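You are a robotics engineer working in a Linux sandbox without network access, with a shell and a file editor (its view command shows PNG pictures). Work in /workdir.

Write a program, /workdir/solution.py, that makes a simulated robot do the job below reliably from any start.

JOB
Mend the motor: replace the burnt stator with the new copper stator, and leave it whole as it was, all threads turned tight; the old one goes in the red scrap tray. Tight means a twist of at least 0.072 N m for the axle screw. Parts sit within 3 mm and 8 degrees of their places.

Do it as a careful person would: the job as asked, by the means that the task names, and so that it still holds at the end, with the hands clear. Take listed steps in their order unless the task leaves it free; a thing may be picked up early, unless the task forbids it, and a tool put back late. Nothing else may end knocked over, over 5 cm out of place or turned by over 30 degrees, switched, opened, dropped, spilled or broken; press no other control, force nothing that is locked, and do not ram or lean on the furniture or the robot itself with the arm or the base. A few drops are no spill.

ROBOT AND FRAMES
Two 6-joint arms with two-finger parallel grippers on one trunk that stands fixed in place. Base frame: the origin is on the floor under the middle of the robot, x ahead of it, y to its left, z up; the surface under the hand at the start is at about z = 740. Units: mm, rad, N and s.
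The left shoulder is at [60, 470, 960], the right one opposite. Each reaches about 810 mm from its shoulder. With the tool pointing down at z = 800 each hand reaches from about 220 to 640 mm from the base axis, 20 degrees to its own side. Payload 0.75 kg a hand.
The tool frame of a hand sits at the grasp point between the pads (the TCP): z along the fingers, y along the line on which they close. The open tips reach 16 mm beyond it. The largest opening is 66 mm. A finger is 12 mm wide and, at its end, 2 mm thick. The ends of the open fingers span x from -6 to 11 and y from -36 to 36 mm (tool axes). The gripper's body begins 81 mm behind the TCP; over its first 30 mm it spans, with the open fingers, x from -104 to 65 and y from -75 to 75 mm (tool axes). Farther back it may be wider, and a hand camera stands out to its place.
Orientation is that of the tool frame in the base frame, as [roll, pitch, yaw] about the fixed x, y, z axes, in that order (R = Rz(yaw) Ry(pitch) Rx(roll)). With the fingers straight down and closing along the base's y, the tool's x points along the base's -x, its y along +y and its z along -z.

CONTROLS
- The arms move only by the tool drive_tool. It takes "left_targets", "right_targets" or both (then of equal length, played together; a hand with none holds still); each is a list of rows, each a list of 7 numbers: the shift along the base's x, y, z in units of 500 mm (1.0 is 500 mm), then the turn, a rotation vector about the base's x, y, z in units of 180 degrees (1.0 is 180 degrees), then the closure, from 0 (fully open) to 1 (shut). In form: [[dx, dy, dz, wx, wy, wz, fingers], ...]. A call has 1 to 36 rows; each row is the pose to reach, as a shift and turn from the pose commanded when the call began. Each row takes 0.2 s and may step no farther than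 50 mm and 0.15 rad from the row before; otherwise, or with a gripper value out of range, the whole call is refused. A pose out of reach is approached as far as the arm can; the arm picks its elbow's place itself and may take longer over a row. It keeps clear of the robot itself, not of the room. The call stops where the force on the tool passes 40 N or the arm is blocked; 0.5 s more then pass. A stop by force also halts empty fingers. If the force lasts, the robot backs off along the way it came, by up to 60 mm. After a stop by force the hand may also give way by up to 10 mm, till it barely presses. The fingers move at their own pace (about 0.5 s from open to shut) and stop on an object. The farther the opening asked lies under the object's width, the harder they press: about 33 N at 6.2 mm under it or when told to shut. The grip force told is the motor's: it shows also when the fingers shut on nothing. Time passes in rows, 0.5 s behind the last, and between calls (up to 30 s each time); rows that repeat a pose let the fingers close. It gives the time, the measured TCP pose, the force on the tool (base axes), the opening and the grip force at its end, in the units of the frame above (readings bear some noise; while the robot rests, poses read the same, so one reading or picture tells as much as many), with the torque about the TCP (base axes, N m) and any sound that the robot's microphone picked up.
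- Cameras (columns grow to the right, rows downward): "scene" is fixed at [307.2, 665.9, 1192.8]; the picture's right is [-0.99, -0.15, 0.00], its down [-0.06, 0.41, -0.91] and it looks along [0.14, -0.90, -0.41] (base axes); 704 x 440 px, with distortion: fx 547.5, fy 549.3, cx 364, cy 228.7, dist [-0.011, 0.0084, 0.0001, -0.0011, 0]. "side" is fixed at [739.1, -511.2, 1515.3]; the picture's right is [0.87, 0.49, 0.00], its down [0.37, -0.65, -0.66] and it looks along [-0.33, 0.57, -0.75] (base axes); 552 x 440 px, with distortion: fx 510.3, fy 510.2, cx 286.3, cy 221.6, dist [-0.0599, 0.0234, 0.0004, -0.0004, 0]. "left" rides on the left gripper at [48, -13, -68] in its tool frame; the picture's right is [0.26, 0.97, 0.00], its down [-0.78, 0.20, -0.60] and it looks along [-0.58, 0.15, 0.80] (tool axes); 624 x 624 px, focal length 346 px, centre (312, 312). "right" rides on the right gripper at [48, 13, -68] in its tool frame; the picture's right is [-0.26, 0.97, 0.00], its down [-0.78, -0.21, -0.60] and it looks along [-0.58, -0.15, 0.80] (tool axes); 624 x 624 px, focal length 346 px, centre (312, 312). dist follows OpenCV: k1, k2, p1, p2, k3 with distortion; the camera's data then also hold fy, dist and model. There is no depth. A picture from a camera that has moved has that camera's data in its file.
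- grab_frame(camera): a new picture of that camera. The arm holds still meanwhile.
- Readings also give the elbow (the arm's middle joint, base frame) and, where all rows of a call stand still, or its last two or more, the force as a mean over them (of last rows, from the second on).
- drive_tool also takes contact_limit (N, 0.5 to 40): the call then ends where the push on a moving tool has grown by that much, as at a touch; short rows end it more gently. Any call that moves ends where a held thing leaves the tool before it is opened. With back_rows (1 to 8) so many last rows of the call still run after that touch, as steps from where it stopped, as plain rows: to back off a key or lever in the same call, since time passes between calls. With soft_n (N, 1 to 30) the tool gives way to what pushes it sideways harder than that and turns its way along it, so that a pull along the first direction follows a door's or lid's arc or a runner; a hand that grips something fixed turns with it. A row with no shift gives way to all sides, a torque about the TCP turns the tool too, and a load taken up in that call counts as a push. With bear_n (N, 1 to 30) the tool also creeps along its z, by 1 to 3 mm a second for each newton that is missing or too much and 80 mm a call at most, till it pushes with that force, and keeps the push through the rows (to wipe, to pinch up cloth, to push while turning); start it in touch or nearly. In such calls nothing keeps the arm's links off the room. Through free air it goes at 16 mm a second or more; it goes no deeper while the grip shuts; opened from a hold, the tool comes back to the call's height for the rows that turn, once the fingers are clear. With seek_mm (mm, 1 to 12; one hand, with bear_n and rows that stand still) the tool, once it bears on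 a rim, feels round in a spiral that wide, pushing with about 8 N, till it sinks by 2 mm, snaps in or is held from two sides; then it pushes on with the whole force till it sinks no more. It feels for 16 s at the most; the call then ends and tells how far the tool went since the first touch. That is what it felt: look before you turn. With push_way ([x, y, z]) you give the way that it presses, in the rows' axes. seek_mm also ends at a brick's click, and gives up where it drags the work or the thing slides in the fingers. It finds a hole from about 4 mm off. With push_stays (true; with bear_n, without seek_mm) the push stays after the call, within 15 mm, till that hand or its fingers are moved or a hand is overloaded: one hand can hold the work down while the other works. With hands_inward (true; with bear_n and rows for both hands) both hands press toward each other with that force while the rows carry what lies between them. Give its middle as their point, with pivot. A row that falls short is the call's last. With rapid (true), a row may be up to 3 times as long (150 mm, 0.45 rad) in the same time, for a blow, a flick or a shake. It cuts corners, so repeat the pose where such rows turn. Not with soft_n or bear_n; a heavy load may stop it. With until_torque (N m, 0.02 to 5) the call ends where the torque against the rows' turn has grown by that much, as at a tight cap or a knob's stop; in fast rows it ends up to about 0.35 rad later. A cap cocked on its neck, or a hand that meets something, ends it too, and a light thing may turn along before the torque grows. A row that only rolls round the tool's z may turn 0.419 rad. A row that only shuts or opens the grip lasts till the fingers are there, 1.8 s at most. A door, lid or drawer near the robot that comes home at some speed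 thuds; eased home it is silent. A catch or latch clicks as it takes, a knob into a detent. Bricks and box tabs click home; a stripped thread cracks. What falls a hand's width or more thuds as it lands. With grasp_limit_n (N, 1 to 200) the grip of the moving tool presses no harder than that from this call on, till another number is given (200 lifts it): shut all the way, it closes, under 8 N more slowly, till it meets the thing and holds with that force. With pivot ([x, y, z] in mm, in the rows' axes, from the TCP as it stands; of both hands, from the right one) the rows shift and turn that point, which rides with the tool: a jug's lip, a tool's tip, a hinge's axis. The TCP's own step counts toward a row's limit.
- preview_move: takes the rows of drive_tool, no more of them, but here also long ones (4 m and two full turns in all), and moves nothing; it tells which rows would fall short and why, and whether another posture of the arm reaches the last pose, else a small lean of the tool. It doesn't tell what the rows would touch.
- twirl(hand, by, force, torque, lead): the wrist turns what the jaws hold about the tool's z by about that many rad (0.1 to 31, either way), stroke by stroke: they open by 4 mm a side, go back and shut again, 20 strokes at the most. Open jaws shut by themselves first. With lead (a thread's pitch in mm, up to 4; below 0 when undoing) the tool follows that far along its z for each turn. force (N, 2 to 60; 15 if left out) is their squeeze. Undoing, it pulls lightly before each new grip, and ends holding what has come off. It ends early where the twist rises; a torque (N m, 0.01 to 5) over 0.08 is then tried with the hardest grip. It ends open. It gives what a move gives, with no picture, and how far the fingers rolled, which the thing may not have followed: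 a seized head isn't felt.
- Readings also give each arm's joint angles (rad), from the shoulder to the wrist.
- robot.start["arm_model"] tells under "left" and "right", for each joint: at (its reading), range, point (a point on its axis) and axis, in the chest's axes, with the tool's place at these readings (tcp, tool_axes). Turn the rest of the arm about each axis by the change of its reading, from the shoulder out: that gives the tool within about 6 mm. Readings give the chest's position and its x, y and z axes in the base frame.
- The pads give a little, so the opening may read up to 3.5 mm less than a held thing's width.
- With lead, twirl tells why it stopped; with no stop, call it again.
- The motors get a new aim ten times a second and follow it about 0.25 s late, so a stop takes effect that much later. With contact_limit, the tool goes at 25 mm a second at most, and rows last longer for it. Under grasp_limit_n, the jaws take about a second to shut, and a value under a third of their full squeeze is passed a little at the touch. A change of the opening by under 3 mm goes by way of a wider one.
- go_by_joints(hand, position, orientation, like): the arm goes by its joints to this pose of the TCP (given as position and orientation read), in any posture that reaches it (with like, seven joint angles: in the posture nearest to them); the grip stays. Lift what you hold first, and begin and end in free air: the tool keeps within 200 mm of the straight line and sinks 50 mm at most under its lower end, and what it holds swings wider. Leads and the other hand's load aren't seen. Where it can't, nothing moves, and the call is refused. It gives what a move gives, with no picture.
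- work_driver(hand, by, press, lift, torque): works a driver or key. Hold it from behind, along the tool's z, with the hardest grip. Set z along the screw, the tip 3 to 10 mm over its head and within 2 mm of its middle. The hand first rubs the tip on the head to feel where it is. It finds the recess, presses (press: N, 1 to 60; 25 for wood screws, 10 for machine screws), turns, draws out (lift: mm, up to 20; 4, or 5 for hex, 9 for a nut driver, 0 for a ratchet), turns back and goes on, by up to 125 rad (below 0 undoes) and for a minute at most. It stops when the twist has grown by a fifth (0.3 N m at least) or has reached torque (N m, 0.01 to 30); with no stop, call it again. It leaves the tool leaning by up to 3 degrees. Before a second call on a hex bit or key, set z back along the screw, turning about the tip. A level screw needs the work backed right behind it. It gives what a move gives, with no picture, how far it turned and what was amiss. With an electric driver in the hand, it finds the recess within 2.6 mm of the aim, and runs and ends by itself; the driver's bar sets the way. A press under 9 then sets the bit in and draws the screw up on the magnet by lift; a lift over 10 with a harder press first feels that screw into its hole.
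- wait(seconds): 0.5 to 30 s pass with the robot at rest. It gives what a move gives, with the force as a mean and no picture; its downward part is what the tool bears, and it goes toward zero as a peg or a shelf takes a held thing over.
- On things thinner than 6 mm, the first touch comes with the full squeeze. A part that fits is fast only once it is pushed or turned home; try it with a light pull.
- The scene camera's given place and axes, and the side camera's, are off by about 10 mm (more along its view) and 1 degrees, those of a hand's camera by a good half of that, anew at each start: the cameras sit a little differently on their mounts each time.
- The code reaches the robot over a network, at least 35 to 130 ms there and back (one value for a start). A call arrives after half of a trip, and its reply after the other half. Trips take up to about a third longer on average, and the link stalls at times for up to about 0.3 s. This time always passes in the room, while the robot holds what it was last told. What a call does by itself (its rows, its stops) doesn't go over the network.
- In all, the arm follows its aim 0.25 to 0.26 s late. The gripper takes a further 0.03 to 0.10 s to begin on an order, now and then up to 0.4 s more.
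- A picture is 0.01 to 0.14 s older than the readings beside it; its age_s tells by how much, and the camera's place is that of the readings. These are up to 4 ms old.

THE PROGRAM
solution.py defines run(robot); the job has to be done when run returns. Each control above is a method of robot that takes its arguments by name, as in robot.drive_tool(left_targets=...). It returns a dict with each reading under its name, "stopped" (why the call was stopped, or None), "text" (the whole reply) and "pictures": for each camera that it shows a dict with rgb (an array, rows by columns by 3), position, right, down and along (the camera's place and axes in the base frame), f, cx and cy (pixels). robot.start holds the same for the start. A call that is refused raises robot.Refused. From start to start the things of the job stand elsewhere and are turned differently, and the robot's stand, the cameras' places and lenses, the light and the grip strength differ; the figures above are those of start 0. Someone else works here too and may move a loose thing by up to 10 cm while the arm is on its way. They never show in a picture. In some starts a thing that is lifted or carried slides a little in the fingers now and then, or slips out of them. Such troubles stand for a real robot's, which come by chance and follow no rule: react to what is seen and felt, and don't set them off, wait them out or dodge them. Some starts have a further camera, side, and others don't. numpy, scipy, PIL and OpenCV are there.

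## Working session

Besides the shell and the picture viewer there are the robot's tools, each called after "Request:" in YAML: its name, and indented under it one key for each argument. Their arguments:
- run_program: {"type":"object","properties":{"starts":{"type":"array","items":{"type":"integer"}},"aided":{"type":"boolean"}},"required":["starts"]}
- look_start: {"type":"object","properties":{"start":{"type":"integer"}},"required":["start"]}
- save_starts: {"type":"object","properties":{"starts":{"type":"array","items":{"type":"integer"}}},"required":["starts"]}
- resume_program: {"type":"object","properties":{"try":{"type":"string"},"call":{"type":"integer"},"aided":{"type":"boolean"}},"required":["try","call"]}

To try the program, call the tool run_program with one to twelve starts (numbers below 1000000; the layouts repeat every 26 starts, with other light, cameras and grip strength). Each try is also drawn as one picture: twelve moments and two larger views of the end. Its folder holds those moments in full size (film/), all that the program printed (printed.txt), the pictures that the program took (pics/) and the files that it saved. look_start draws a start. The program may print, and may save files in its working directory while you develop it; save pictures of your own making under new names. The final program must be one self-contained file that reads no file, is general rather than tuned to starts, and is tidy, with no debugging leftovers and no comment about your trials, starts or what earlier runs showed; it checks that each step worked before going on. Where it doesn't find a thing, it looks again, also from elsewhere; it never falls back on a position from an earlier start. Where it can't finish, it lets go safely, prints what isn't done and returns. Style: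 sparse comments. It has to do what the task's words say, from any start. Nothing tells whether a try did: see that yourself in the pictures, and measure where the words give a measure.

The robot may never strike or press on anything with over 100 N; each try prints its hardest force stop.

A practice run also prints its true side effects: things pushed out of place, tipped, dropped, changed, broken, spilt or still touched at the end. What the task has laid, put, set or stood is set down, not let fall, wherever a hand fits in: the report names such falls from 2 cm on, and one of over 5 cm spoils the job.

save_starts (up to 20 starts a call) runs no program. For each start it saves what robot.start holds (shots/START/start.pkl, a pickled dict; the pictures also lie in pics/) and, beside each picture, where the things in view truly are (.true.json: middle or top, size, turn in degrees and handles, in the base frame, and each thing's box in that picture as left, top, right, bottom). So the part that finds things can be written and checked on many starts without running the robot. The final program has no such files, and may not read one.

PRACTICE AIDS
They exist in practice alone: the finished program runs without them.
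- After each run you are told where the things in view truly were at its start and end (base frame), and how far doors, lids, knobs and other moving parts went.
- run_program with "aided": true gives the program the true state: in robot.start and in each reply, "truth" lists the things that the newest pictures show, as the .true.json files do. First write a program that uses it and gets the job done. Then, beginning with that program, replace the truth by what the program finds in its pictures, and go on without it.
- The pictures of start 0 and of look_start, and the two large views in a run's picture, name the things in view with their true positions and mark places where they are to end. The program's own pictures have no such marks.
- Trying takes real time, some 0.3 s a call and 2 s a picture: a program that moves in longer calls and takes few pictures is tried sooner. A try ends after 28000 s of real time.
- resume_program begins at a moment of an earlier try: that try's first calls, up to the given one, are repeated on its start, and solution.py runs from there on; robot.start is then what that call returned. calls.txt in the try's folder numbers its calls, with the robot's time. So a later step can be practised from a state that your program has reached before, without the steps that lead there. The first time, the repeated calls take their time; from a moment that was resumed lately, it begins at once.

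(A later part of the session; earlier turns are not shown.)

Request:
run_program:
  starts: [308,309,310,311,312,313,314,315]

```text
start 308: the program ran to its end; ended at 540 s after 394 calls; force stops 0; side effects: none; picture: runs/080_start308/film.png
truly, at the start (base frame, mm): copper stator middle [549.0, -42.0, 749.0], turned 8.0 degrees; ball bearing middle [515.0, -150.0, 798.0], turned -90.0 degrees; rotor bell middle [515.0, -150.0, 792.0], turned -90.0 degrees; brass cup washer middle [515.0, -150.0, 812.0], turned -90.0 degrees; axle screw middle [515.0, -150.0, 811.0], turned -90.0 degrees; burnt stator middle [515.0, -150.0, 784.0], turned -90.0 degrees; scrap top [370.0, 38.0, 744.0], turned -110.0 degrees; yellow screwdriver middle [541.0, -361.0, 824.0], turned -68.0 degrees; screwdriver holder middle [533.0, -343.0, 768.0], turned -68.0 degrees; red scrap tray middle [370.0, 38.0, 756.0], turned -110.0 degrees; stator holder middle [530.0, 65.0, 749.0], turned -90.0 degrees; motor leaflet middle [809.0, -215.0, 873.0], turned -92.0 degrees
truly, at the end (base frame, mm): copper stator middle [515.0, -150.0, 784.0], turned 1.0 degrees; ball bearing middle [515.0, -150.0, 798.0], turned -91.0 degrees; rotor bell middle [514.0, -150.0, 792.0], turned -90.0 degrees; brass cup washer middle [515.0, -150.0, 812.0], turned -87.0 degrees; axle screw middle [515.0, -150.0, 811.0], turned -11.0 degrees; burnt stator middle [369.0, 31.0, 752.0], turned -89.0 degrees; scrap top [370.0, 38.0, 744.0], turned -110.0 degrees; yellow screwdriver middle [541.0, -361.0, 824.0], turned -68.0 degrees; screwdriver holder middle [533.0, -343.0, 768.0], turned -68.0 degrees

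start 309: the program ran to its end; ended at 520 s after 390 calls; force stops 0; side effects: none; picture: runs/080_start309/film.png
truly, at the start (base frame, mm): copper stator middle [410.0, 202.0, 749.0], turned -146.0 degrees; ball bearing middle [515.0, -100.0, 798.0], turned -90.0 degrees; rotor bell middle [515.0, -100.0, 792.0], turned -90.0 degrees; brass cup washer middle [515.0, -100.0, 812.0], turned -90.0 degrees; axle screw middle [515.0, -100.0, 811.0], turned -90.0 degrees; burnt stator middle [515.0, -100.0, 784.0], turned -90.0 degrees; scrap top [359.0, 47.0, 744.0], turned -100.0 degrees; yellow screwdriver middle [571.0, -368.0, 824.0], turned -80.0 degrees; red scrap tray middle [359.0, 47.0, 756.0], turned -100.0 degrees; screwdriver holder middle [568.0, -348.0, 768.0], turned -80.0 degrees; stator holder middle [530.0, 115.0, 749.0], turned -90.0 degrees
truly, at the end (base frame, mm): copper stator middle [515.0, -100.0, 784.0], turned 90.0 degrees; rotor bell middle [515.0, -100.0, 792.0], turned -90.0 degrees; brass cup washer middle [515.0, -99.0, 812.0], turned -91.0 degrees; axle screw middle [515.0, -100.0, 811.0], turned -23.0 degrees; burnt stator middle [360.0, 48.0, 752.0], turned -90.0 degrees; scrap top [359.0, 48.0, 744.0], turned -100.0 degrees; yellow screwdriver middle [571.0, -368.0, 824.0], turned -80.0 degrees; screwdriver holder middle [568.0, -348.0, 768.0], turned -80.0 degrees

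start 310: the program ran to its end; ended at 727 s after 544 calls; force stops 0; side effects: none; picture: runs/080_start310/film.png
truly, at the start (base frame, mm): copper stator middle [524.0, 73.0, 749.0], turned 111.0 degrees; ball bearing middle [465.0, -50.0, 798.0], turned -90.0 degrees; rotor bell middle [465.0, -50.0, 792.0], turned -90.0 degrees; brass cup washer middle [465.0, -50.0, 812.0], turned -90.0 degrees; axle screw middle [465.0, -50.0, 811.0], turned -90.0 degrees; burnt stator middle [465.0, -50.0, 784.0], turned -90.0 degrees; scrap top [338.0, 225.0, 744.0], turned -71.0 degrees; yellow screwdriver middle [453.0, -246.0, 824.0], turned -103.0 degrees; red scrap tray middle [338.0, 225.0, 756.0], turned -71.0 degrees; stator holder middle [480.0, 165.0, 749.0], turned -90.0 degrees; screwdriver holder middle [458.0, -227.0, 768.0], turned -103.0 degrees; motor leaflet middle [720.0, -72.0, 873.0], turned -104.0 degrees
truly, at the end (base frame, mm): copper stator middle [465.0, -50.0, 784.0], turned 90.0 degrees; ball bearing middle [465.0, -50.0, 798.0], turned -77.0 degrees; rotor bell middle [465.0, -49.0, 792.0], turned -91.0 degrees; brass cup washer middle [465.0, -50.0, 812.0], turned -19.0 degrees; axle screw middle [465.0, -50.0, 811.0], turned -20.0 degrees; burnt stator middle [342.0, 228.0, 752.0], turned -60.0 degrees; scrap top [338.0, 225.0, 744.0], turned -71.0 degrees; yellow screwdriver middle [453.0, -246.0, 824.0], turned -103.0 degrees; red scrap tray middle [338.0, 225.0, 756.0], turned -71.0 degrees; screwdriver holder middle [458.0, -227.0, 768.0], turned -103.0 degrees; stator holder middle [480.0, 165.0, 749.0], turned -90.0 degrees
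the copper stator slipped out of the fingers; trying again
the copper stator slipped out of the fingers; trying again

start 311: the program ran to its end; ended at 563 s after 420 calls; force stops 0; side effects: none; picture: runs/080_start311/film.png
truly, at the start (base frame, mm): copper stator middle [606.0, -170.0, 749.0], turned 34.0 degrees; ball bearing middle [515.0, -200.0, 798.0], turned -90.0 degrees; rotor bell middle [515.0, -200.0, 792.0], turned -90.0 degrees; brass cup washer middle [515.0, -200.0, 812.0], turned -90.0 degrees; axle screw middle [515.0, -200.0, 811.0], turned -90.0 degrees; scrap top [370.0, -14.0, 744.0], turned -98.0 degrees; yellow screwdriver middle [405.0, -469.0, 824.0], turned -68.0 degrees; red scrap tray middle [370.0, -14.0, 756.0], turned -98.0 degrees; stator holder middle [530.0, 15.0, 749.0], turned -90.0 degrees; screwdriver holder middle [397.0, -450.0, 768.0], turned -68.0 degrees
truly, at the end (base frame, mm): copper stator middle [515.0, -200.0, 784.0], turned 121.0 degrees; rotor bell middle [516.0, -200.0, 792.0], turned -89.0 degrees; brass cup washer middle [515.0, -200.0, 812.0], turned -91.0 degrees; axle screw middle [515.0, -200.0, 811.0], turned -10.0 degrees; burnt stator middle [372.0, -13.0, 752.0], turned -87.0 degrees; scrap top [370.0, -14.0, 744.0], turned -98.0 degrees; yellow screwdriver middle [405.0, -469.0, 824.0], turned -68.0 degrees; screwdriver holder middle [397.0, -450.0, 768.0], turned -68.0 degrees

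start 312: the program ran to its end; ended at 497 s after 371 calls; force stops 0; side effects: none; picture: runs/080_start312/film.png
truly, at the start (base frame, mm): copper stator middle [549.0, -199.0, 759.0], turned 110.0 degrees; ball bearing middle [515.0, -150.0, 798.0], turned -90.0 degrees; rotor bell middle [515.0, -150.0, 792.0], turned -90.0 degrees; brass cup washer middle [515.0, -150.0, 812.0], turned -90.0 degrees; axle screw middle [515.0, -150.0, 811.0], turned -90.0 degrees; burnt stator middle [515.0, -150.0, 784.0], turned -90.0 degrees; scrap top [397.0, 101.0, 744.0], turned -106.0 degrees; yellow screwdriver middle [385.0, -421.0, 824.0], turned -129.0 degrees; red scrap tray middle [397.0, 101.0, 756.0], turned -106.0 degrees; screwdriver holder middle [397.0, -406.0, 768.0], turned -129.0 degrees; stator holder middle [530.0, 65.0, 749.0], turned -90.0 degrees
truly, at the end (base frame, mm): copper stator middle [515.0, -150.0, 784.0], turned -180.0 degrees; ball bearing middle [515.0, -150.0, 798.0], turned -90.0 degrees; rotor bell middle [515.0, -150.0, 792.0], turned -90.0 degrees; brass cup washer middle [515.0, -150.0, 812.0], turned -129.0 degrees; axle screw middle [515.0, -150.0, 811.0], turned 10.0 degrees; burnt stator middle [394.0, 82.0, 752.0], turned -55.0 degrees; scrap top [397.0, 101.0, 744.0], turned -106.0 degrees; yellow screwdriver middle [385.0, -421.0, 824.0], turned -129.0 degrees; screwdriver holder middle [397.0, -406.0, 768.0], turned -129.0 degrees; red scrap tray middle [397.0, 101.0, 756.0], turned -106.0 degrees

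start 313: the program ran to its end; ended at 566 s after 407 calls; force stops 0; side effects: none; picture: runs/080_start313/film.png
truly, at the start (base frame, mm): copper stator middle [356.0, -189.0, 749.0], turned 160.0 degrees; ball bearing middle [465.0, -150.0, 798.0], turned -90.0 degrees; rotor bell middle [465.0, -150.0, 792.0], turned -90.0 degrees; brass cup washer middle [465.0, -150.0, 812.0], turned -90.0 degrees; axle screw middle [465.0, -150.0, 811.0], turned -90.0 degrees; burnt stator middle [465.0, -150.0, 784.0], turned -90.0 degrees; scrap top [340.0, 75.0, 744.0], turned -105.0 degrees; yellow screwdriver middle [381.0, -322.0, 824.0], turned -113.0 degrees; red scrap tray middle [340.0, 75.0, 756.0], turned -105.0 degrees; stator holder middle [480.0, 65.0, 749.0], turned -90.0 degrees; screwdriver holder middle [389.0, -303.0, 768.0], turned -113.0 degrees; motor leaflet middle [764.0, -214.0, 873.0], turned -79.0 degrees
truly, at the end (base frame, mm): copper stator middle [465.0, -150.0, 784.0], turned 150.0 degrees; ball bearing middle [465.0, -150.0, 798.0], turned -90.0 degrees; rotor bell middle [465.0, -150.0, 792.0], turned -90.0 degrees; brass cup washer middle [465.0, -150.0, 812.0], turned -97.0 degrees; axle screw middle [465.0, -150.0, 811.0], turned -66.0 degrees; burnt stator middle [336.0, 65.0, 752.0], turned -87.0 degrees; scrap top [340.0, 75.0, 744.0], turned -105.0 degrees; yellow screwdriver middle [381.0, -322.0, 824.0], turned -113.0 degrees; screwdriver holder middle [389.0, -303.0, 768.0], turned -113.0 degrees; red scrap tray middle [340.0, 75.0, 756.0], turned -105.0 degrees

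start 314: the program ran to its end; ended at 598 s after 443 calls; force stops 0; side effects: none; picture: runs/080_start314/film.png
truly, at the start (base frame, mm): copper stator middle [527.0, -3.0, 754.0], turned 79.0 degrees; ball bearing middle [465.0, -50.0, 798.0], turned -90.0 degrees; rotor bell middle [465.0, -50.0, 792.0], turned -90.0 degrees; brass cup washer middle [465.0, -50.0, 812.0], turned -90.0 degrees; axle screw middle [465.0, -50.0, 811.0], turned -90.0 degrees; burnt stator middle [465.0, -50.0, 784.0], turned -90.0 degrees; scrap top [350.0, 138.0, 744.0], turned -114.0 degrees; red scrap tray middle [350.0, 138.0, 756.0], turned -114.0 degrees; yellow screwdriver middle [415.0, -273.0, 824.0], turned -61.0 degrees; stator holder middle [480.0, 165.0, 749.0], turned -90.0 degrees; screwdriver holder middle [406.0, -255.0, 768.0], turned -61.0 degrees; motor leaflet middle [730.0, -150.0, 873.0], turned -102.0 degrees
truly, at the end (base frame, mm): copper stator middle [465.0, -50.0, 784.0], turned 90.0 degrees; rotor bell middle [465.0, -50.0, 792.0], turned -89.0 degrees; brass cup washer middle [465.0, -50.0, 812.0], turned -91.0 degrees; axle screw middle [465.0, -50.0, 811.0], turned -72.0 degrees; burnt stator middle [340.0, 118.0, 752.0], turned -90.0 degrees; scrap top [350.0, 138.0, 744.0], turned -114.0 degrees; yellow screwdriver middle [415.0, -273.0, 824.0], turned -61.0 degrees; screwdriver holder middle [406.0, -255.0, 768.0], turned -61.0 degrees; red scrap tray middle [350.0, 138.0, 756.0], turned -114.0 degrees; stator holder middle [480.0, 165.0, 749.0], turned -90.0 degrees
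the copper stator is not where it was; trying again

start 315: the program ran to its end; ended at 562 s after 407 calls; force stops 0; side effects: none; picture: runs/080_start315/film.png
truly, at the start (base frame, mm): copper stator middle [378.0, -125.0, 759.0], turned 11.0 degrees; ball bearing middle [415.0, -150.0, 798.0], turned -90.0 degrees; rotor bell middle [415.0, -150.0, 792.0], turned -90.0 degrees; brass cup washer middle [415.0, -150.0, 812.0], turned -90.0 degrees; axle screw middle [415.0, -150.0, 811.0], turned -90.0 degrees; burnt stator middle [415.0, -150.0, 784.0], turned -90.0 degrees; scrap top [321.0, -13.0, 744.0], turned -86.0 degrees; yellow screwdriver middle [366.0, -374.0, 824.0], turned -128.0 degrees; screwdriver holder middle [379.0, -358.0, 768.0], turned -128.0 degrees; red scrap tray middle [321.0, -13.0, 756.0], turned -86.0 degrees; stator holder middle [430.0, 65.0, 749.0], turned -90.0 degrees; motor leaflet middle [674.0, -211.0, 873.0], turned -97.0 degrees
truly, at the end (base frame, mm): copper stator middle [415.0, -150.0, 784.0], turned 60.0 degrees; ball bearing middle [415.0, -150.0, 798.0], turned -152.0 degrees; rotor bell middle [415.0, -150.0, 792.0], turned -90.0 degrees; brass cup washer middle [415.0, -150.0, 812.0], turned -91.0 degrees; axle screw middle [415.0, -150.0, 811.0], turned 24.0 degrees; burnt stator middle [321.0, -11.0, 752.0], turned 21.0 degrees; scrap top [321.0, -13.0, 744.0], turned -86.0 degrees; yellow screwdriver middle [366.0, -374.0, 824.0], turned -128.0 degrees; screwdriver holder middle [379.0, -358.0, 768.0], turned -128.0 degrees
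the burnt stator slipped out of the fingers; trying again
the bearing slipped out of the fingers; trying again
```

```bash
cd /workdir && md5sum solution.py && wc -l solution.py && ls | tail -30
```

```text
72096296b899523e1ff7f8a77589a233  solution.py
1743 solution.py
__pycache__
b.sh
dbg.py
dev
e21.py
m.png
m1.png
main.py
mont.py
o.sh
old
pics
runs
s.py
shots
solution.py
src
start0
summ.py
x_common.py
```

Request:
run_program:
  starts: [316,317,318,319,320,321,322,323]

```text
start 316: the program ran to its end; ended at 526 s after 407 calls; force stops 0; side effects: none; picture: runs/081_start316/film.png
truly, at the start (base frame, mm): copper stator middle [389.0, -235.0, 749.0], turned -105.0 degrees; rotor bell middle [515.0, -200.0, 792.0], turned -90.0 degrees; brass cup washer middle [515.0, -200.0, 812.0], turned -90.0 degrees; axle screw middle [515.0, -200.0, 811.0], turned -90.0 degrees; scrap top [396.0, 90.0, 744.0], turned -111.0 degrees; red scrap tray middle [396.0, 90.0, 756.0], turned -111.0 degrees; yellow screwdriver middle [495.0, -416.0, 824.0], turned -123.0 degrees; stator holder middle [530.0, 15.0, 749.0], turned -90.0 degrees; screwdriver holder middle [506.0, -399.0, 768.0], turned -123.0 degrees
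truly, at the end (base frame, mm): copper stator middle [515.0, -200.0, 784.0], turned -120.0 degrees; ball bearing middle [515.0, -200.0, 798.0], turned -105.0 degrees; rotor bell middle [515.0, -200.0, 792.0], turned -90.0 degrees; brass cup washer middle [516.0, -200.0, 812.0], turned 130.0 degrees; axle screw middle [515.0, -200.0, 811.0], turned -5.0 degrees; burnt stator middle [390.0, 77.0, 752.0], turned -88.0 degrees; scrap top [396.0, 90.0, 744.0], turned -111.0 degrees; yellow screwdriver middle [495.0, -416.0, 824.0], turned -123.0 degrees; screwdriver holder middle [506.0, -399.0, 768.0], turned -123.0 degrees; red scrap tray middle [396.0, 90.0, 756.0], turned -111.0 degrees
the bearing doesn't lie true in the fingers; trying again

start 317: the program ran to its end; ended at 507 s after 380 calls; force stops 0; side effects: none; picture: runs/081_start317/film.png
truly, at the start (base frame, mm): copper stator middle [475.0, -102.0, 759.0], turned -109.0 degrees; ball bearing middle [515.0, -100.0, 798.0], turned -90.0 degrees; rotor bell middle [515.0, -100.0, 792.0], turned -90.0 degrees; brass cup washer middle [515.0, -100.0, 812.0], turned -90.0 degrees; axle screw middle [515.0, -100.0, 811.0], turned -90.0 degrees; burnt stator middle [515.0, -100.0, 784.0], turned -90.0 degrees; scrap top [381.0, 55.0, 744.0], turned -81.0 degrees; yellow screwdriver middle [440.0, -221.0, 824.0], turned -54.0 degrees; red scrap tray middle [381.0, 55.0, 756.0], turned -81.0 degrees; screwdriver holder middle [428.0, -205.0, 768.0], turned -54.0 degrees; stator holder middle [530.0, 115.0, 749.0], turned -90.0 degrees; motor leaflet middle [747.0, -31.0, 873.0], turned -108.0 degrees
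truly, at the end (base frame, mm): copper stator middle [515.0, -100.0, 784.0], turned -90.0 degrees; ball bearing middle [515.0, -100.0, 798.0], turned -91.0 degrees; rotor bell middle [514.0, -100.0, 792.0], turned -90.0 degrees; brass cup washer middle [515.0, -100.0, 812.0], turned -113.0 degrees; axle screw middle [515.0, -100.0, 811.0], turned 6.0 degrees; burnt stator middle [375.0, 52.0, 752.0], turned -90.0 degrees; scrap top [381.0, 55.0, 744.0], turned -81.0 degrees; yellow screwdriver middle [440.0, -221.0, 824.0], turned -54.0 degrees; screwdriver holder middle [428.0, -205.0, 768.0], turned -54.0 degrees; red scrap tray middle [381.0, 55.0, 756.0], turned -81.0 degrees

start 318: the program ran to its end; ended at 610 s after 433 calls; force stops 0; side effects: none; picture: runs/081_start318/film.png
truly, at the start (base frame, mm): copper stator middle [540.0, -235.0, 749.0], turned 57.0 degrees; ball bearing middle [515.0, -100.0, 798.0], turned -90.0 degrees; rotor bell middle [515.0, -100.0, 792.0], turned -90.0 degrees; brass cup washer middle [515.0, -100.0, 812.0], turned -90.0 degrees; axle screw middle [515.0, -100.0, 811.0], turned -90.0 degrees; burnt stator middle [515.0, -100.0, 784.0], turned -90.0 degrees; scrap top [412.0, 165.0, 744.0], turned -80.0 degrees; red scrap tray middle [412.0, 165.0, 756.0], turned -80.0 degrees; stator holder middle [530.0, 115.0, 749.0], turned -90.0 degrees; yellow screwdriver middle [605.0, -389.0, 824.0], turned -66.0 degrees
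truly, at the end (base frame, mm): copper stator middle [515.0, -99.0, 784.0], turned 60.0 degrees; rotor bell middle [516.0, -100.0, 792.0], turned -90.0 degrees; brass cup washer middle [515.0, -99.0, 812.0], turned 173.0 degrees; axle screw middle [515.0, -100.0, 811.0], turned -27.0 degrees; burnt stator middle [416.0, 165.0, 752.0], turned -57.0 degrees; scrap top [412.0, 165.0, 744.0], turned -80.0 degrees; yellow screwdriver middle [605.0, -389.0, 824.0], turned -66.0 degrees; red scrap tray middle [412.0, 165.0, 756.0], turned -80.0 degrees; screwdriver holder middle [597.0, -371.0, 768.0], turned -66.0 degrees

start 319: the program ran to its end; ended at 535 s after 397 calls; force stops 0; side effects: none; picture: runs/081_start319/film.png
truly, at the start (base frame, mm): copper stator middle [399.0, -210.0, 749.0], turned 122.0 degrees; ball bearing middle [465.0, -150.0, 798.0], turned -90.0 degrees; rotor bell middle [465.0, -150.0, 792.0], turned -90.0 degrees; brass cup washer middle [465.0, -150.0, 812.0], turned -90.0 degrees; axle screw middle [465.0, -150.0, 811.0], turned -90.0 degrees; burnt stator middle [465.0, -150.0, 784.0], turned -90.0 degrees; scrap top [364.0, 79.0, 744.0], turned -71.0 degrees; red scrap tray middle [364.0, 79.0, 756.0], turned -71.0 degrees; stator holder middle [480.0, 65.0, 749.0], turned -90.0 degrees; yellow screwdriver middle [532.0, -370.0, 824.0], turned -72.0 degrees; screwdriver holder middle [526.0, -351.0, 768.0], turned -72.0 degrees
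truly, at the end (base frame, mm): copper stator middle [465.0, -149.0, 784.0], turned 121.0 degrees; ball bearing middle [465.0, -150.0, 798.0], turned -91.0 degrees; rotor bell middle [464.0, -150.0, 792.0], turned -90.0 degrees; brass cup washer middle [465.0, -150.0, 812.0], turned -90.0 degrees; axle screw middle [465.0, -150.0, 811.0], turned -10.0 degrees; burnt stator middle [356.0, 73.0, 752.0], turned -90.0 degrees; scrap top [364.0, 79.0, 744.0], turned -71.0 degrees; yellow screwdriver middle [532.0, -370.0, 824.0], turned -72.0 degrees; screwdriver holder middle [526.0, -351.0, 768.0], turned -72.0 degrees; red scrap tray middle [364.0, 79.0, 756.0], turned -71.0 degrees

start 320: the program ran to its end; ended at 570 s after 425 calls; force stops 0; side effects: none; picture: runs/081_start320/film.png
truly, at the start (base frame, mm): copper stator middle [567.0, -31.0, 755.0], turned 7.0 degrees; rotor bell middle [565.0, -200.0, 792.0], turned -90.0 degrees; brass cup washer middle [565.0, -200.0, 812.0], turned -90.0 degrees; axle screw middle [565.0, -200.0, 811.0], turned -90.0 degrees; scrap top [450.0, -39.0, 744.0], turned -104.0 degrees; yellow screwdriver middle [576.0, -375.0, 824.0], turned -91.0 degrees; red scrap tray middle [450.0, -39.0, 756.0], turned -104.0 degrees; screwdriver holder middle [576.0, -355.0, 768.0], turned -91.0 degrees; stator holder middle [587.0, 19.0, 749.0], turned -79.0 degrees
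truly, at the end (base frame, mm): copper stator middle [565.0, -200.0, 784.0], turned 30.0 degrees; rotor bell middle [565.0, -200.0, 792.0], turned -86.0 degrees; brass cup washer middle [565.0, -200.0, 812.0], turned -88.0 degrees; axle screw middle [565.0, -200.0, 811.0], turned -16.0 degrees; burnt stator middle [454.0, -36.0, 752.0], turned -88.0 degrees; scrap top [450.0, -39.0, 744.0], turned -104.0 degrees; yellow screwdriver middle [576.0, -375.0, 824.0], turned -91.0 degrees; screwdriver holder middle [576.0, -355.0, 768.0], turned -91.0 degrees
the copper stator is not where it was; trying again

start 321: the program ran to its end; ended at 569 s after 425 calls; force stops 0; side effects: none; picture: runs/081_start321/film.png
truly, at the start (base frame, mm): copper stator middle [328.0, -88.0, 749.0], turned -114.0 degrees; ball bearing middle [465.0, -100.0, 798.0], turned -90.0 degrees; rotor bell middle [465.0, -100.0, 792.0], turned -90.0 degrees; brass cup washer middle [465.0, -100.0, 812.0], turned -90.0 degrees; axle screw middle [465.0, -100.0, 811.0], turned -90.0 degrees; burnt stator middle [465.0, -100.0, 784.0], turned -90.0 degrees; scrap top [318.0, 120.0, 744.0], turned -87.0 degrees; yellow screwdriver middle [461.0, -319.0, 824.0], turned -90.0 degrees; red scrap tray middle [318.0, 120.0, 756.0], turned -87.0 degrees; screwdriver holder middle [461.0, -299.0, 768.0], turned -90.0 degrees; stator holder middle [480.0, 115.0, 749.0], turned -90.0 degrees; motor leaflet middle [759.0, -191.0, 873.0], turned -98.0 degrees
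truly, at the end (base frame, mm): copper stator middle [465.0, -100.0, 784.0], turned -120.0 degrees; ball bearing middle [465.0, -100.0, 798.0], turned -90.0 degrees; rotor bell middle [465.0, -99.0, 792.0], turned -90.0 degrees; brass cup washer middle [465.0, -100.0, 812.0], turned -90.0 degrees; axle screw middle [465.0, -100.0, 811.0], turned 5.0 degrees; burnt stator middle [322.0, 104.0, 752.0], turned -56.0 degrees; scrap top [318.0, 120.0, 744.0], turned -87.0 degrees; yellow screwdriver middle [461.0, -319.0, 824.0], turned -90.0 degrees; screwdriver holder middle [461.0, -299.0, 768.0], turned -90.0 degrees; red scrap tray middle [318.0, 120.0, 756.0], turned -87.0 degrees; stator holder middle [480.0, 115.0, 749.0], turned -90.0 degrees

start 322: the program ran to its end; ended at 581 s after 428 calls; force stops 0; side effects: none; picture: runs/081_start322/film.png
truly, at the start (base frame, mm): copper stator middle [590.0, -127.0, 749.0], turned 10.0 degrees; ball bearing middle [465.0, -100.0, 798.0], turned -90.0 degrees; rotor bell middle [465.0, -100.0, 792.0], turned -90.0 degrees; brass cup washer middle [465.0, -100.0, 812.0], turned -90.0 degrees; axle screw middle [465.0, -100.0, 811.0], turned -90.0 degrees; burnt stator middle [465.0, -100.0, 784.0], turned -90.0 degrees; scrap top [347.0, 216.0, 744.0], turned -57.0 degrees; yellow screwdriver middle [370.0, -292.0, 824.0], turned -80.0 degrees; red scrap tray middle [347.0, 216.0, 756.0], turned -57.0 degrees; stator holder middle [480.0, 115.0, 749.0], turned -90.0 degrees; screwdriver holder middle [366.0, -273.0, 768.0], turned -80.0 degrees
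truly, at the end (base frame, mm): copper stator middle [464.0, -100.0, 784.0], turned 30.0 degrees; ball bearing middle [465.0, -100.0, 798.0], turned -88.0 degrees; rotor bell middle [465.0, -101.0, 792.0], turned -90.0 degrees; brass cup washer middle [466.0, -100.0, 812.0], turned 141.0 degrees; axle screw middle [465.0, -100.0, 811.0], turned -11.0 degrees; burnt stator middle [344.0, 216.0, 752.0], turned -23.0 degrees; scrap top [347.0, 216.0, 744.0], turned -57.0 degrees; yellow screwdriver middle [370.0, -292.0, 824.0], turned -80.0 degrees; screwdriver holder middle [366.0, -273.0, 768.0], turned -80.0 degrees; red scrap tray middle [347.0, 216.0, 756.0], turned -57.0 degrees; stator holder middle [480.0, 115.0, 749.0], turned -90.0 degrees

start 323: the program ran to its end; ended at 774 s after 583 calls; force stops 0; side effects: none; picture: runs/081_start323/film.png
truly, at the start (base frame, mm): copper stator middle [588.0, -191.0, 749.0], turned 131.0 degrees; ball bearing middle [515.0, -150.0, 798.0], turned -90.0 degrees; rotor bell middle [515.0, -150.0, 792.0], turned -90.0 degrees; brass cup washer middle [515.0, -150.0, 812.0], turned -90.0 degrees; axle screw middle [515.0, -150.0, 811.0], turned -90.0 degrees; burnt stator middle [515.0, -150.0, 784.0], turned -90.0 degrees; scrap top [364.0, 58.0, 744.0], turned -101.0 degrees; yellow screwdriver middle [435.0, -307.0, 824.0], turned -54.0 degrees; red scrap tray middle [364.0, 58.0, 756.0], turned -101.0 degrees; screwdriver holder middle [424.0, -291.0, 768.0], turned -54.0 degrees; stator holder middle [530.0, 65.0, 749.0], turned -90.0 degrees
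truly, at the end (base frame, mm): copper stator middle [514.0, -150.0, 784.0], turned 121.0 degrees; ball bearing middle [515.0, -150.0, 798.0], turned -91.0 degrees; rotor bell middle [515.0, -150.0, 792.0], turned -90.0 degrees; brass cup washer middle [515.0, -150.0, 812.0], turned -92.0 degrees; axle screw middle [515.0, -150.0, 811.0], turned 120.0 degrees; burnt stator middle [361.0, 51.0, 752.0], turned -90.0 degrees; yellow screwdriver middle [435.0, -307.0, 824.0], turned -54.0 degrees; screwdriver holder middle [424.0, -291.0, 768.0], turned -54.0 degrees; red scrap tray middle [364.0, 58.0, 756.0], turned -101.0 degrees
```

```bash
cd /workdir && cat dev/yaws.py | head -60; ls runs/081_start323; cat runs/081_start323/printed.txt; tail -150 runs/081_start323/calls.txt | cut -c1-220
```

```text
import sys,re,glob
for d in sorted(glob.glob('/workdir/runs/%s_start*'%sys.argv[1])):
    txt=open(d+'/out.txt').read()
    i=txt.find('STEP 9'); 
    out=[];last=None;tot=0
    for l in txt[i:].split('\n'):
        if l.startswith('STEP'): out.append('|')
        m=re.match(r'\s+#\d+ screw (\S+) TRUE \[.*?\] y(-?\d+) t\d+ \((\d+)\)',l)
        if m:
            y=int(m.group(2))
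            if last is not None:
                dd=(last-y+20)%360-20; tot+=dd; out.append('%d%s'%(dd,'' if m.group(3)=='0' else '?'))
            last=y
        m=re.match(r'\s+likeness (\S+)',l)
        if m: out.append('(%s)'%m.group(1)[1:4])
    g=re.findall(r'grip (\S+) TRUE',txt)
    print(d[-8:],'grip',g[-1] if g else None,'tot',tot,' '.join(out))
calls.txt
film
film.png
pics
printed.txt
solution.py
434 561.7 s drive_tool
435 562.7 s drive_tool
436 566.1 s drive_tool
437 566.2 s grab_frame
438 567.4 s drive_tool
439 571.0 s drive_tool
440 572.0 s drive_tool
441 575.4 s drive_tool
442 575.5 s grab_frame
443 577.2 s drive_tool
444 578.8 s drive_tool
445 580.4 s drive_tool
446 582.0 s drive_tool
447 583.6 s drive_tool
448 585.4 s drive_tool
449 586.2 s drive_tool
450 587.0 s drive_tool
451 587.1 s grab_frame
452 588.8 s drive_tool
453 590.4 s drive_tool
454 592.0 s drive_tool
455 593.6 s drive_tool
456 595.3 s drive_tool
457 596.9 s drive_tool
458 597.7 s drive_tool
459 598.5 s drive_tool
460 598.6 s grab_frame
461 600.4 s drive_tool
462 602.0 s drive_tool
463 603.8 s drive_tool
464 605.3 s drive_tool
465 607.0 s drive_tool
466 608.6 s drive_tool
467 609.6 s drive_tool
468 613.2 s drive_tool
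469 614.2 s drive_tool
470 617.6 s drive_tool
471 617.7 s grab_frame
472 619.5 s drive_tool
473 621.1 s drive_tool
474 622.7 s drive_tool
475 624.3 s drive_tool
476 625.9 s drive_tool
477 626.9 s drive_tool
478 630.5 s drive_tool
479 631.7 s drive_tool
480 635.1 s drive_tool
481 635.2 s grab_frame
482 637.0 s drive_tool
483 638.0 s drive_tool
484 641.6 s drive_tool
485 642.6 s drive_tool
486 646.1 s drive_tool
487 646.2 s grab_frame
488 647.4 s drive_tool
489 651.1 s drive_tool
490 652.1 s drive_tool
491 655.5 s drive_tool
492 655.6 s grab_frame
493 657.3 s drive_tool
494 658.9 s drive_tool
495 660.5 s drive_tool
496 661.5 s drive_tool
497 665.2 s drive_tool
498 666.2 s drive_tool
499 669.6 s drive_tool
500 669.7 s grab_frame
501 670.7 s drive_tool
502 671.5 s drive_tool
503 671.6 s grab_frame
504 673.3 s drive_tool
505 674.3 s drive_tool
506 675.3 s drive_tool
507 676.3 s drive_tool
508 678.4 s drive_tool
509 679.2 s drive_tool
510 680.2 s drive_tool
511 682.1 s drive_tool
512 682.2 s grab_frame
513 684.0 s drive_tool
514 685.0 s drive_tool
515 686.0 s drive_tool
516 687.1 s drive_tool
517 689.1 s drive_tool
518 689.9 s drive_tool
519 690.9 s drive_tool
520 691.9 s drive_tool
521 692.7 s drive_tool
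522 693.5 s drive_tool
523 694.3 s go_by_joints
524 695.1 s go_by_joints
525 696.9 s drive_tool
526 697.0 s grab_frame
527 698.8 s drive_tool
528 700.4 s drive_tool
529 702.0 s drive_tool
530 703.0 s drive_tool
531 704.0 s drive_tool
532 705.0 s drive_tool
533 707.0 s drive_tool
534 707.8 s drive_tool
535 708.8 s drive_tool
536 710.6 s drive_tool
537 710.7 s grab_frame
538 712.5 s drive_tool
539 714.1 s drive_tool
540 715.7 s drive_tool
541 717.3 s drive_tool
542 718.9 s drive_tool
543 720.5 s drive_tool
544 721.5 s drive_tool
545 722.7 s drive_tool
546 723.7 s drive_tool
547 725.7 s drive_tool
548 726.5 s drive_tool
549 727.5 s drive_tool
550 729.5 s drive_tool
551 729.7 s grab_frame
552 731.4 s drive_tool
553 733.0 s drive_tool
554 734.6 s drive_tool
555 736.2 s drive_tool
556 737.9 s drive_tool
557 739.5 s drive_tool
558 740.5 s drive_tool
559 741.5 s drive_tool
560 742.5 s drive_tool
561 744.6 s drive_tool
562 745.4 s drive_tool
563 746.4 s drive_tool
564 748.2 s drive_tool
565 748.3 s grab_frame
566 750.0 s drive_tool
567 751.0 s drive_tool
568 752.3 s drive_tool
569 753.3 s drive_tool
570 755.8 s drive_tool
571 756.6 s drive_tool
572 757.6 s drive_tool
573 758.6 s drive_tool
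574 759.5 s drive_tool
575 760.3 s drive_tool
576 761.1 s go_by_joints
577 762.0 s go_by_joints
578 763.8 s drive_tool
579 763.9 s grab_frame
580 764.9 s drive_tool
581 765.9 s drive_tool
582 767.6 s drive_tool
583 773.8 s drive_tool
```

View /workdir/runs/081_start323/film.png

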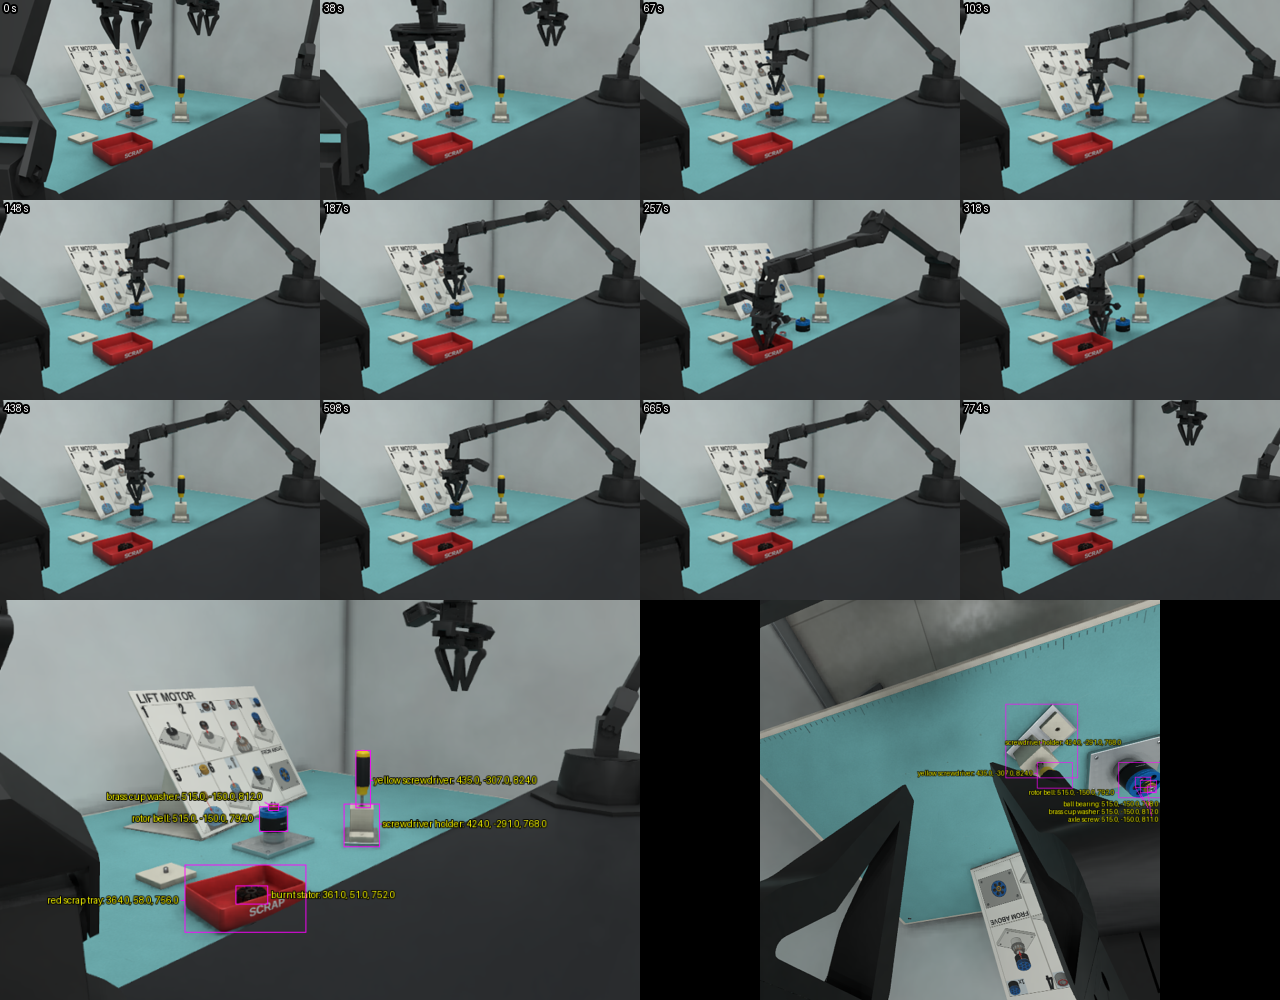

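```bash
cd /workdir && grep -n "^def \|^class \|    def " solution.py
```

```text
15:class Trouble(Exception):
19:def vec(*v):
23:def norm(v):
27:def unit(v):
31:def rot(v):
35:def rotvec(R):
39:def spin(angle):
43:def orthonormal(R):
48:def between(a, b):
54:def tilt(R):
58:def levelled(R):
62:def azimuth(v):
66:def wrap(a, period=2 * np.pi):
70:def facing(yaw, lean=0.):
75:def heading_of(R):
79:class Chain:
80:    def __init__(self, model, chest):
94:    def forward(self, q):
105:    def inverse(self, p, R, q):
116:    def slack(self, p, R):
123:    def wrist(self, p, R):
140:def disc(radius):
144:def white_balance(picture):
151:def sample(image, p):
158:class Shot:
161:    def __init__(self, picture, R=None, t=None, balance=1.):
169:    def redrawn(self, image):
174:    def greyness(self):
178:    def project(self, P):
182:    def ray(self, p):
186:    def drop(self, p, z):
190:    def sees(self, p, margin=5):
196:    def coloured(self, name):
202:    def share(self, name, P, unseen=0.):
208:    def blobs(self, name, z, join=3):
218:    def across(self, P, T):
225:    def slopes(self):
229:    def contrast(self, p, n):
233:    def edges(self, p, n, reach):
245:class Fit:
246:    def __init__(self, R, t, share, count, information):
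250:    def score(self):
254:def fit_outline(shot, outline, R, t, prior, reaches=(4, 2.5, 1.5, 1.5), centre=None):
286:def best_shift(shot, outline, R, t, shifts):
296:def grid(half, step):
301:def ring(radius, z, count=72):
306:def frame(a, b, z, count=30):
313:def segment(a, b, count=3):
318:def around(P, count):
322:def repeated(edge, count):
326:def turned_away(edge, eye):
332:def behind(P, eye, radius, low, high, axis=(0, 0)):
342:def only(edge, keep):
346:def far_side(edge, eye):
350:def near_side(edge, eye):
354:def unhidden(edge, eye, *cylinder):
358:def joined(*edges):
369:def finger_outline(width):
378:def find_mount(picture, R, t, width):
389:def cover(shot, P):
395:def cover_fingers(shot, p, R, width):
410:class Stuck(Trouble):
414:class Lost(Trouble):
415:    def __init__(self, thing, how='is not where it was'):
420:class Arm:
424:    def __init__(self, robot, hand, state):
440:    def reading(self, name):
443:    def read_pose(self):
446:    def to_site(self, p, R=np.eye(3)):
449:    def from_site(self, p, R):
452:    def place(self, q):
456:    def q(self):
460:    def pose(self):
464:    def p(self):
468:    def R(self):
472:    def width(self):
475:    def slack(self, p, R):
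478:    def outward(self, p):
482:    def within_reach(self, p, R):
491:    def leaned(self, p, R, slack):
496:    def joints_for(self, p, R, near=None):
499:    def posture(self, p, R):
504:    def lose_step(self):
507:    def note(self, reply):
511:    def jump(self, q):
524:    def play(self, aims, closures=None):
556:    def follow(self, poses):
562:    def line(self, p, R, step):
569:    def lead(self, qs):
577:    def learn(self, q):
582:    def move(self, p, R, step=40.):
585:    def land(self, p, R, side=.5, height=1., tries=6, rise=12 * UP, worst=30.):
603:    def grip(self, width):
606:    def roll(self, angle):
609:    def twist(self, angle, press=0.):
614:    def relax(self):
619:    def lower(self, p, R):
628:    def hold(self, part):
632:    def carry_along(self):
636:    def let_go(self):
641:    def measure_mount(self, picture):
646:    def look(self):
656:    def place_camera(self, shot):
660:    def shift_site(self, by):
663:    def calibrate(self, shot, fit):
694:def base_outline(eye):
698:def motor_outline(eye):
702:def spot_motor(shot, yaws):
717:def spot_driver(shot):
725:def coverage(shot, tint, areas, R, places):
735:class Thing:
740:    def __init__(self):
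743:    def prepare(self, shot, t):
747:    def fit(self, shot, R, t, shift, turn, axes=np.eye(3)):
753:        def places(middle, count, step):
757:        def best(turns, places):
778:    def adopt(self, fit, shot):
782:class Tray(Thing):
788:    def outline(self, eye, grow=0.):
792:    def areas(self, eye):
795:    def places(self, inset):
799:    def holds(self, place):
802:    def search(self, shot):
812:class Part(Thing):
816:    def __init__(self, mounted=True):
821:    def body(self):
826:    def mounted(self):
830:    def on_axle(self):
834:    def search(self, shot, top=None):
843:    def search_axle(self, shot):
848:class Stator(Part):
857:class NewStator(Stator):
861:    def prepare(self, shot, t):
869:    def outline(self, eye):
872:    def areas(self, eye):
876:class BurntStator(Stator):
880:    def prepare(self, shot, t):
883:    def outline(self, eye, grow=0.):
886:    def areas(self, eye):
889:    def search_axle(self, shot):
900:class Bearing(Part):
905:    def outline(self, eye):
909:    def areas(self, eye):
913:class Bell(Part):
920:    def in_view(self, edge, eye):
923:    def outline(self, eye):
927:    def areas(self, eye):
934:class Washer(Part):
941:    def prepare(self, shot, t):
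946:    def outline(self, eye):
949:    def areas(self, eye):
952:    def adopt(self, fit, shot):
962:class Screw(Thing):
966:    def prepare(self, shot, t):
969:    def outline(self, eye, grow=0.):
972:    def areas(self, eye):
975:    def stance(self, shots):
977:        def match(R, places):
988:    def recess(self, shot):
995:def likeness(a, b):
999:def hand_points(arm, width):
1010:class Bench:
1014:    def __init__(self, parts, tray):
1020:    def add(self, shot):
1028:    def redraw(self):
1042:    def from_driver(self, P):
1045:    def rule_out(self, place, radius):
1049:    def cell(self, P):
1053:    def on_table(self, place):
1056:    def solids(self, skip=()):
1075:    def beside(P, solid):
1079:    def floor(self, place):
1082:    def gap(self, P, skip=()):
1089:    def clearance(self, arm, p, R, width, skip=()):
1094:    def spots(self, part):
1110:class Hands:
1113:    def __init__(self, robot):
1122:    def travel(self, arm, p, R):
1145:    def rest(self, arm):
1149:    def look(self, arm):
1159:    def measure_load(self, arm, shot):
1171:    def look_at(self, arm, place, height, back=0., turn=0.):
1181:    def best_find(self, thing, shots):
1186:    def sight(self, thing, shot, shift=8.):
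1195:    def anchor(self, arm, shot):
1205:    def nearer_arm(self, place):
1208:    def hunt(self, thing):
1210:        def shots():
1234:    def inspect(self, part):
1250:    def costs(self, arm, p, R, width, skip=()):
1264:    def grasp(part, yaw, lean):
1268:    def best_grasp(self, arm, part):
1273:    def take(self, arm, part):
1300:    def lift(self, arm, mounted):
1319:    def release(self, arm):
1326:    def best_set_down(self, arm, places, costs):
1343:    def standing(arm, place, R):
1348:    def set_down(self, arm, place, R):
1364:    def park(self, arm, taker):
1394:class Job(Hands):
1395:    def __init__(self, robot):
1399:    def survey(self):
1429:    def level(self):
1441:    def calibrate(self, arm, shots, stances):
1442:        def use(shot):
1448:        def chart():
1471:    def over_screw(self, roll, opening=26):
1485:    def find_screw(self, shot):
1491:    def pinch(self, place, side=1.2, deep=False):
1506:    def pinch_upright(self, deep=False):
1510:    def stand_screw(self):
1529:    def undo_screw(self, strokes=8):
1538:    def see_head(self):
1545:    def run_in(self, strokes=7):
1557:    def tighten(self):
1571:    def take_off(self, part):
1584:    def scrap(self):
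1608:    def arm_for(self, part, wanted):
1611:    def seat_pose(self, part):
1622:    def fetch(self, part):
1639:    def line_up(self, part, aim):
1653:    def bring(self, part):
1660:    def put_back_washer(self):
1667:    def put_on(self, part):
1689:    def recover(self):
1699:    def attempt(self, step, *args):
1715:    def steps(self):
1722:    def withdraw(self):
1731:def run(robot):
```

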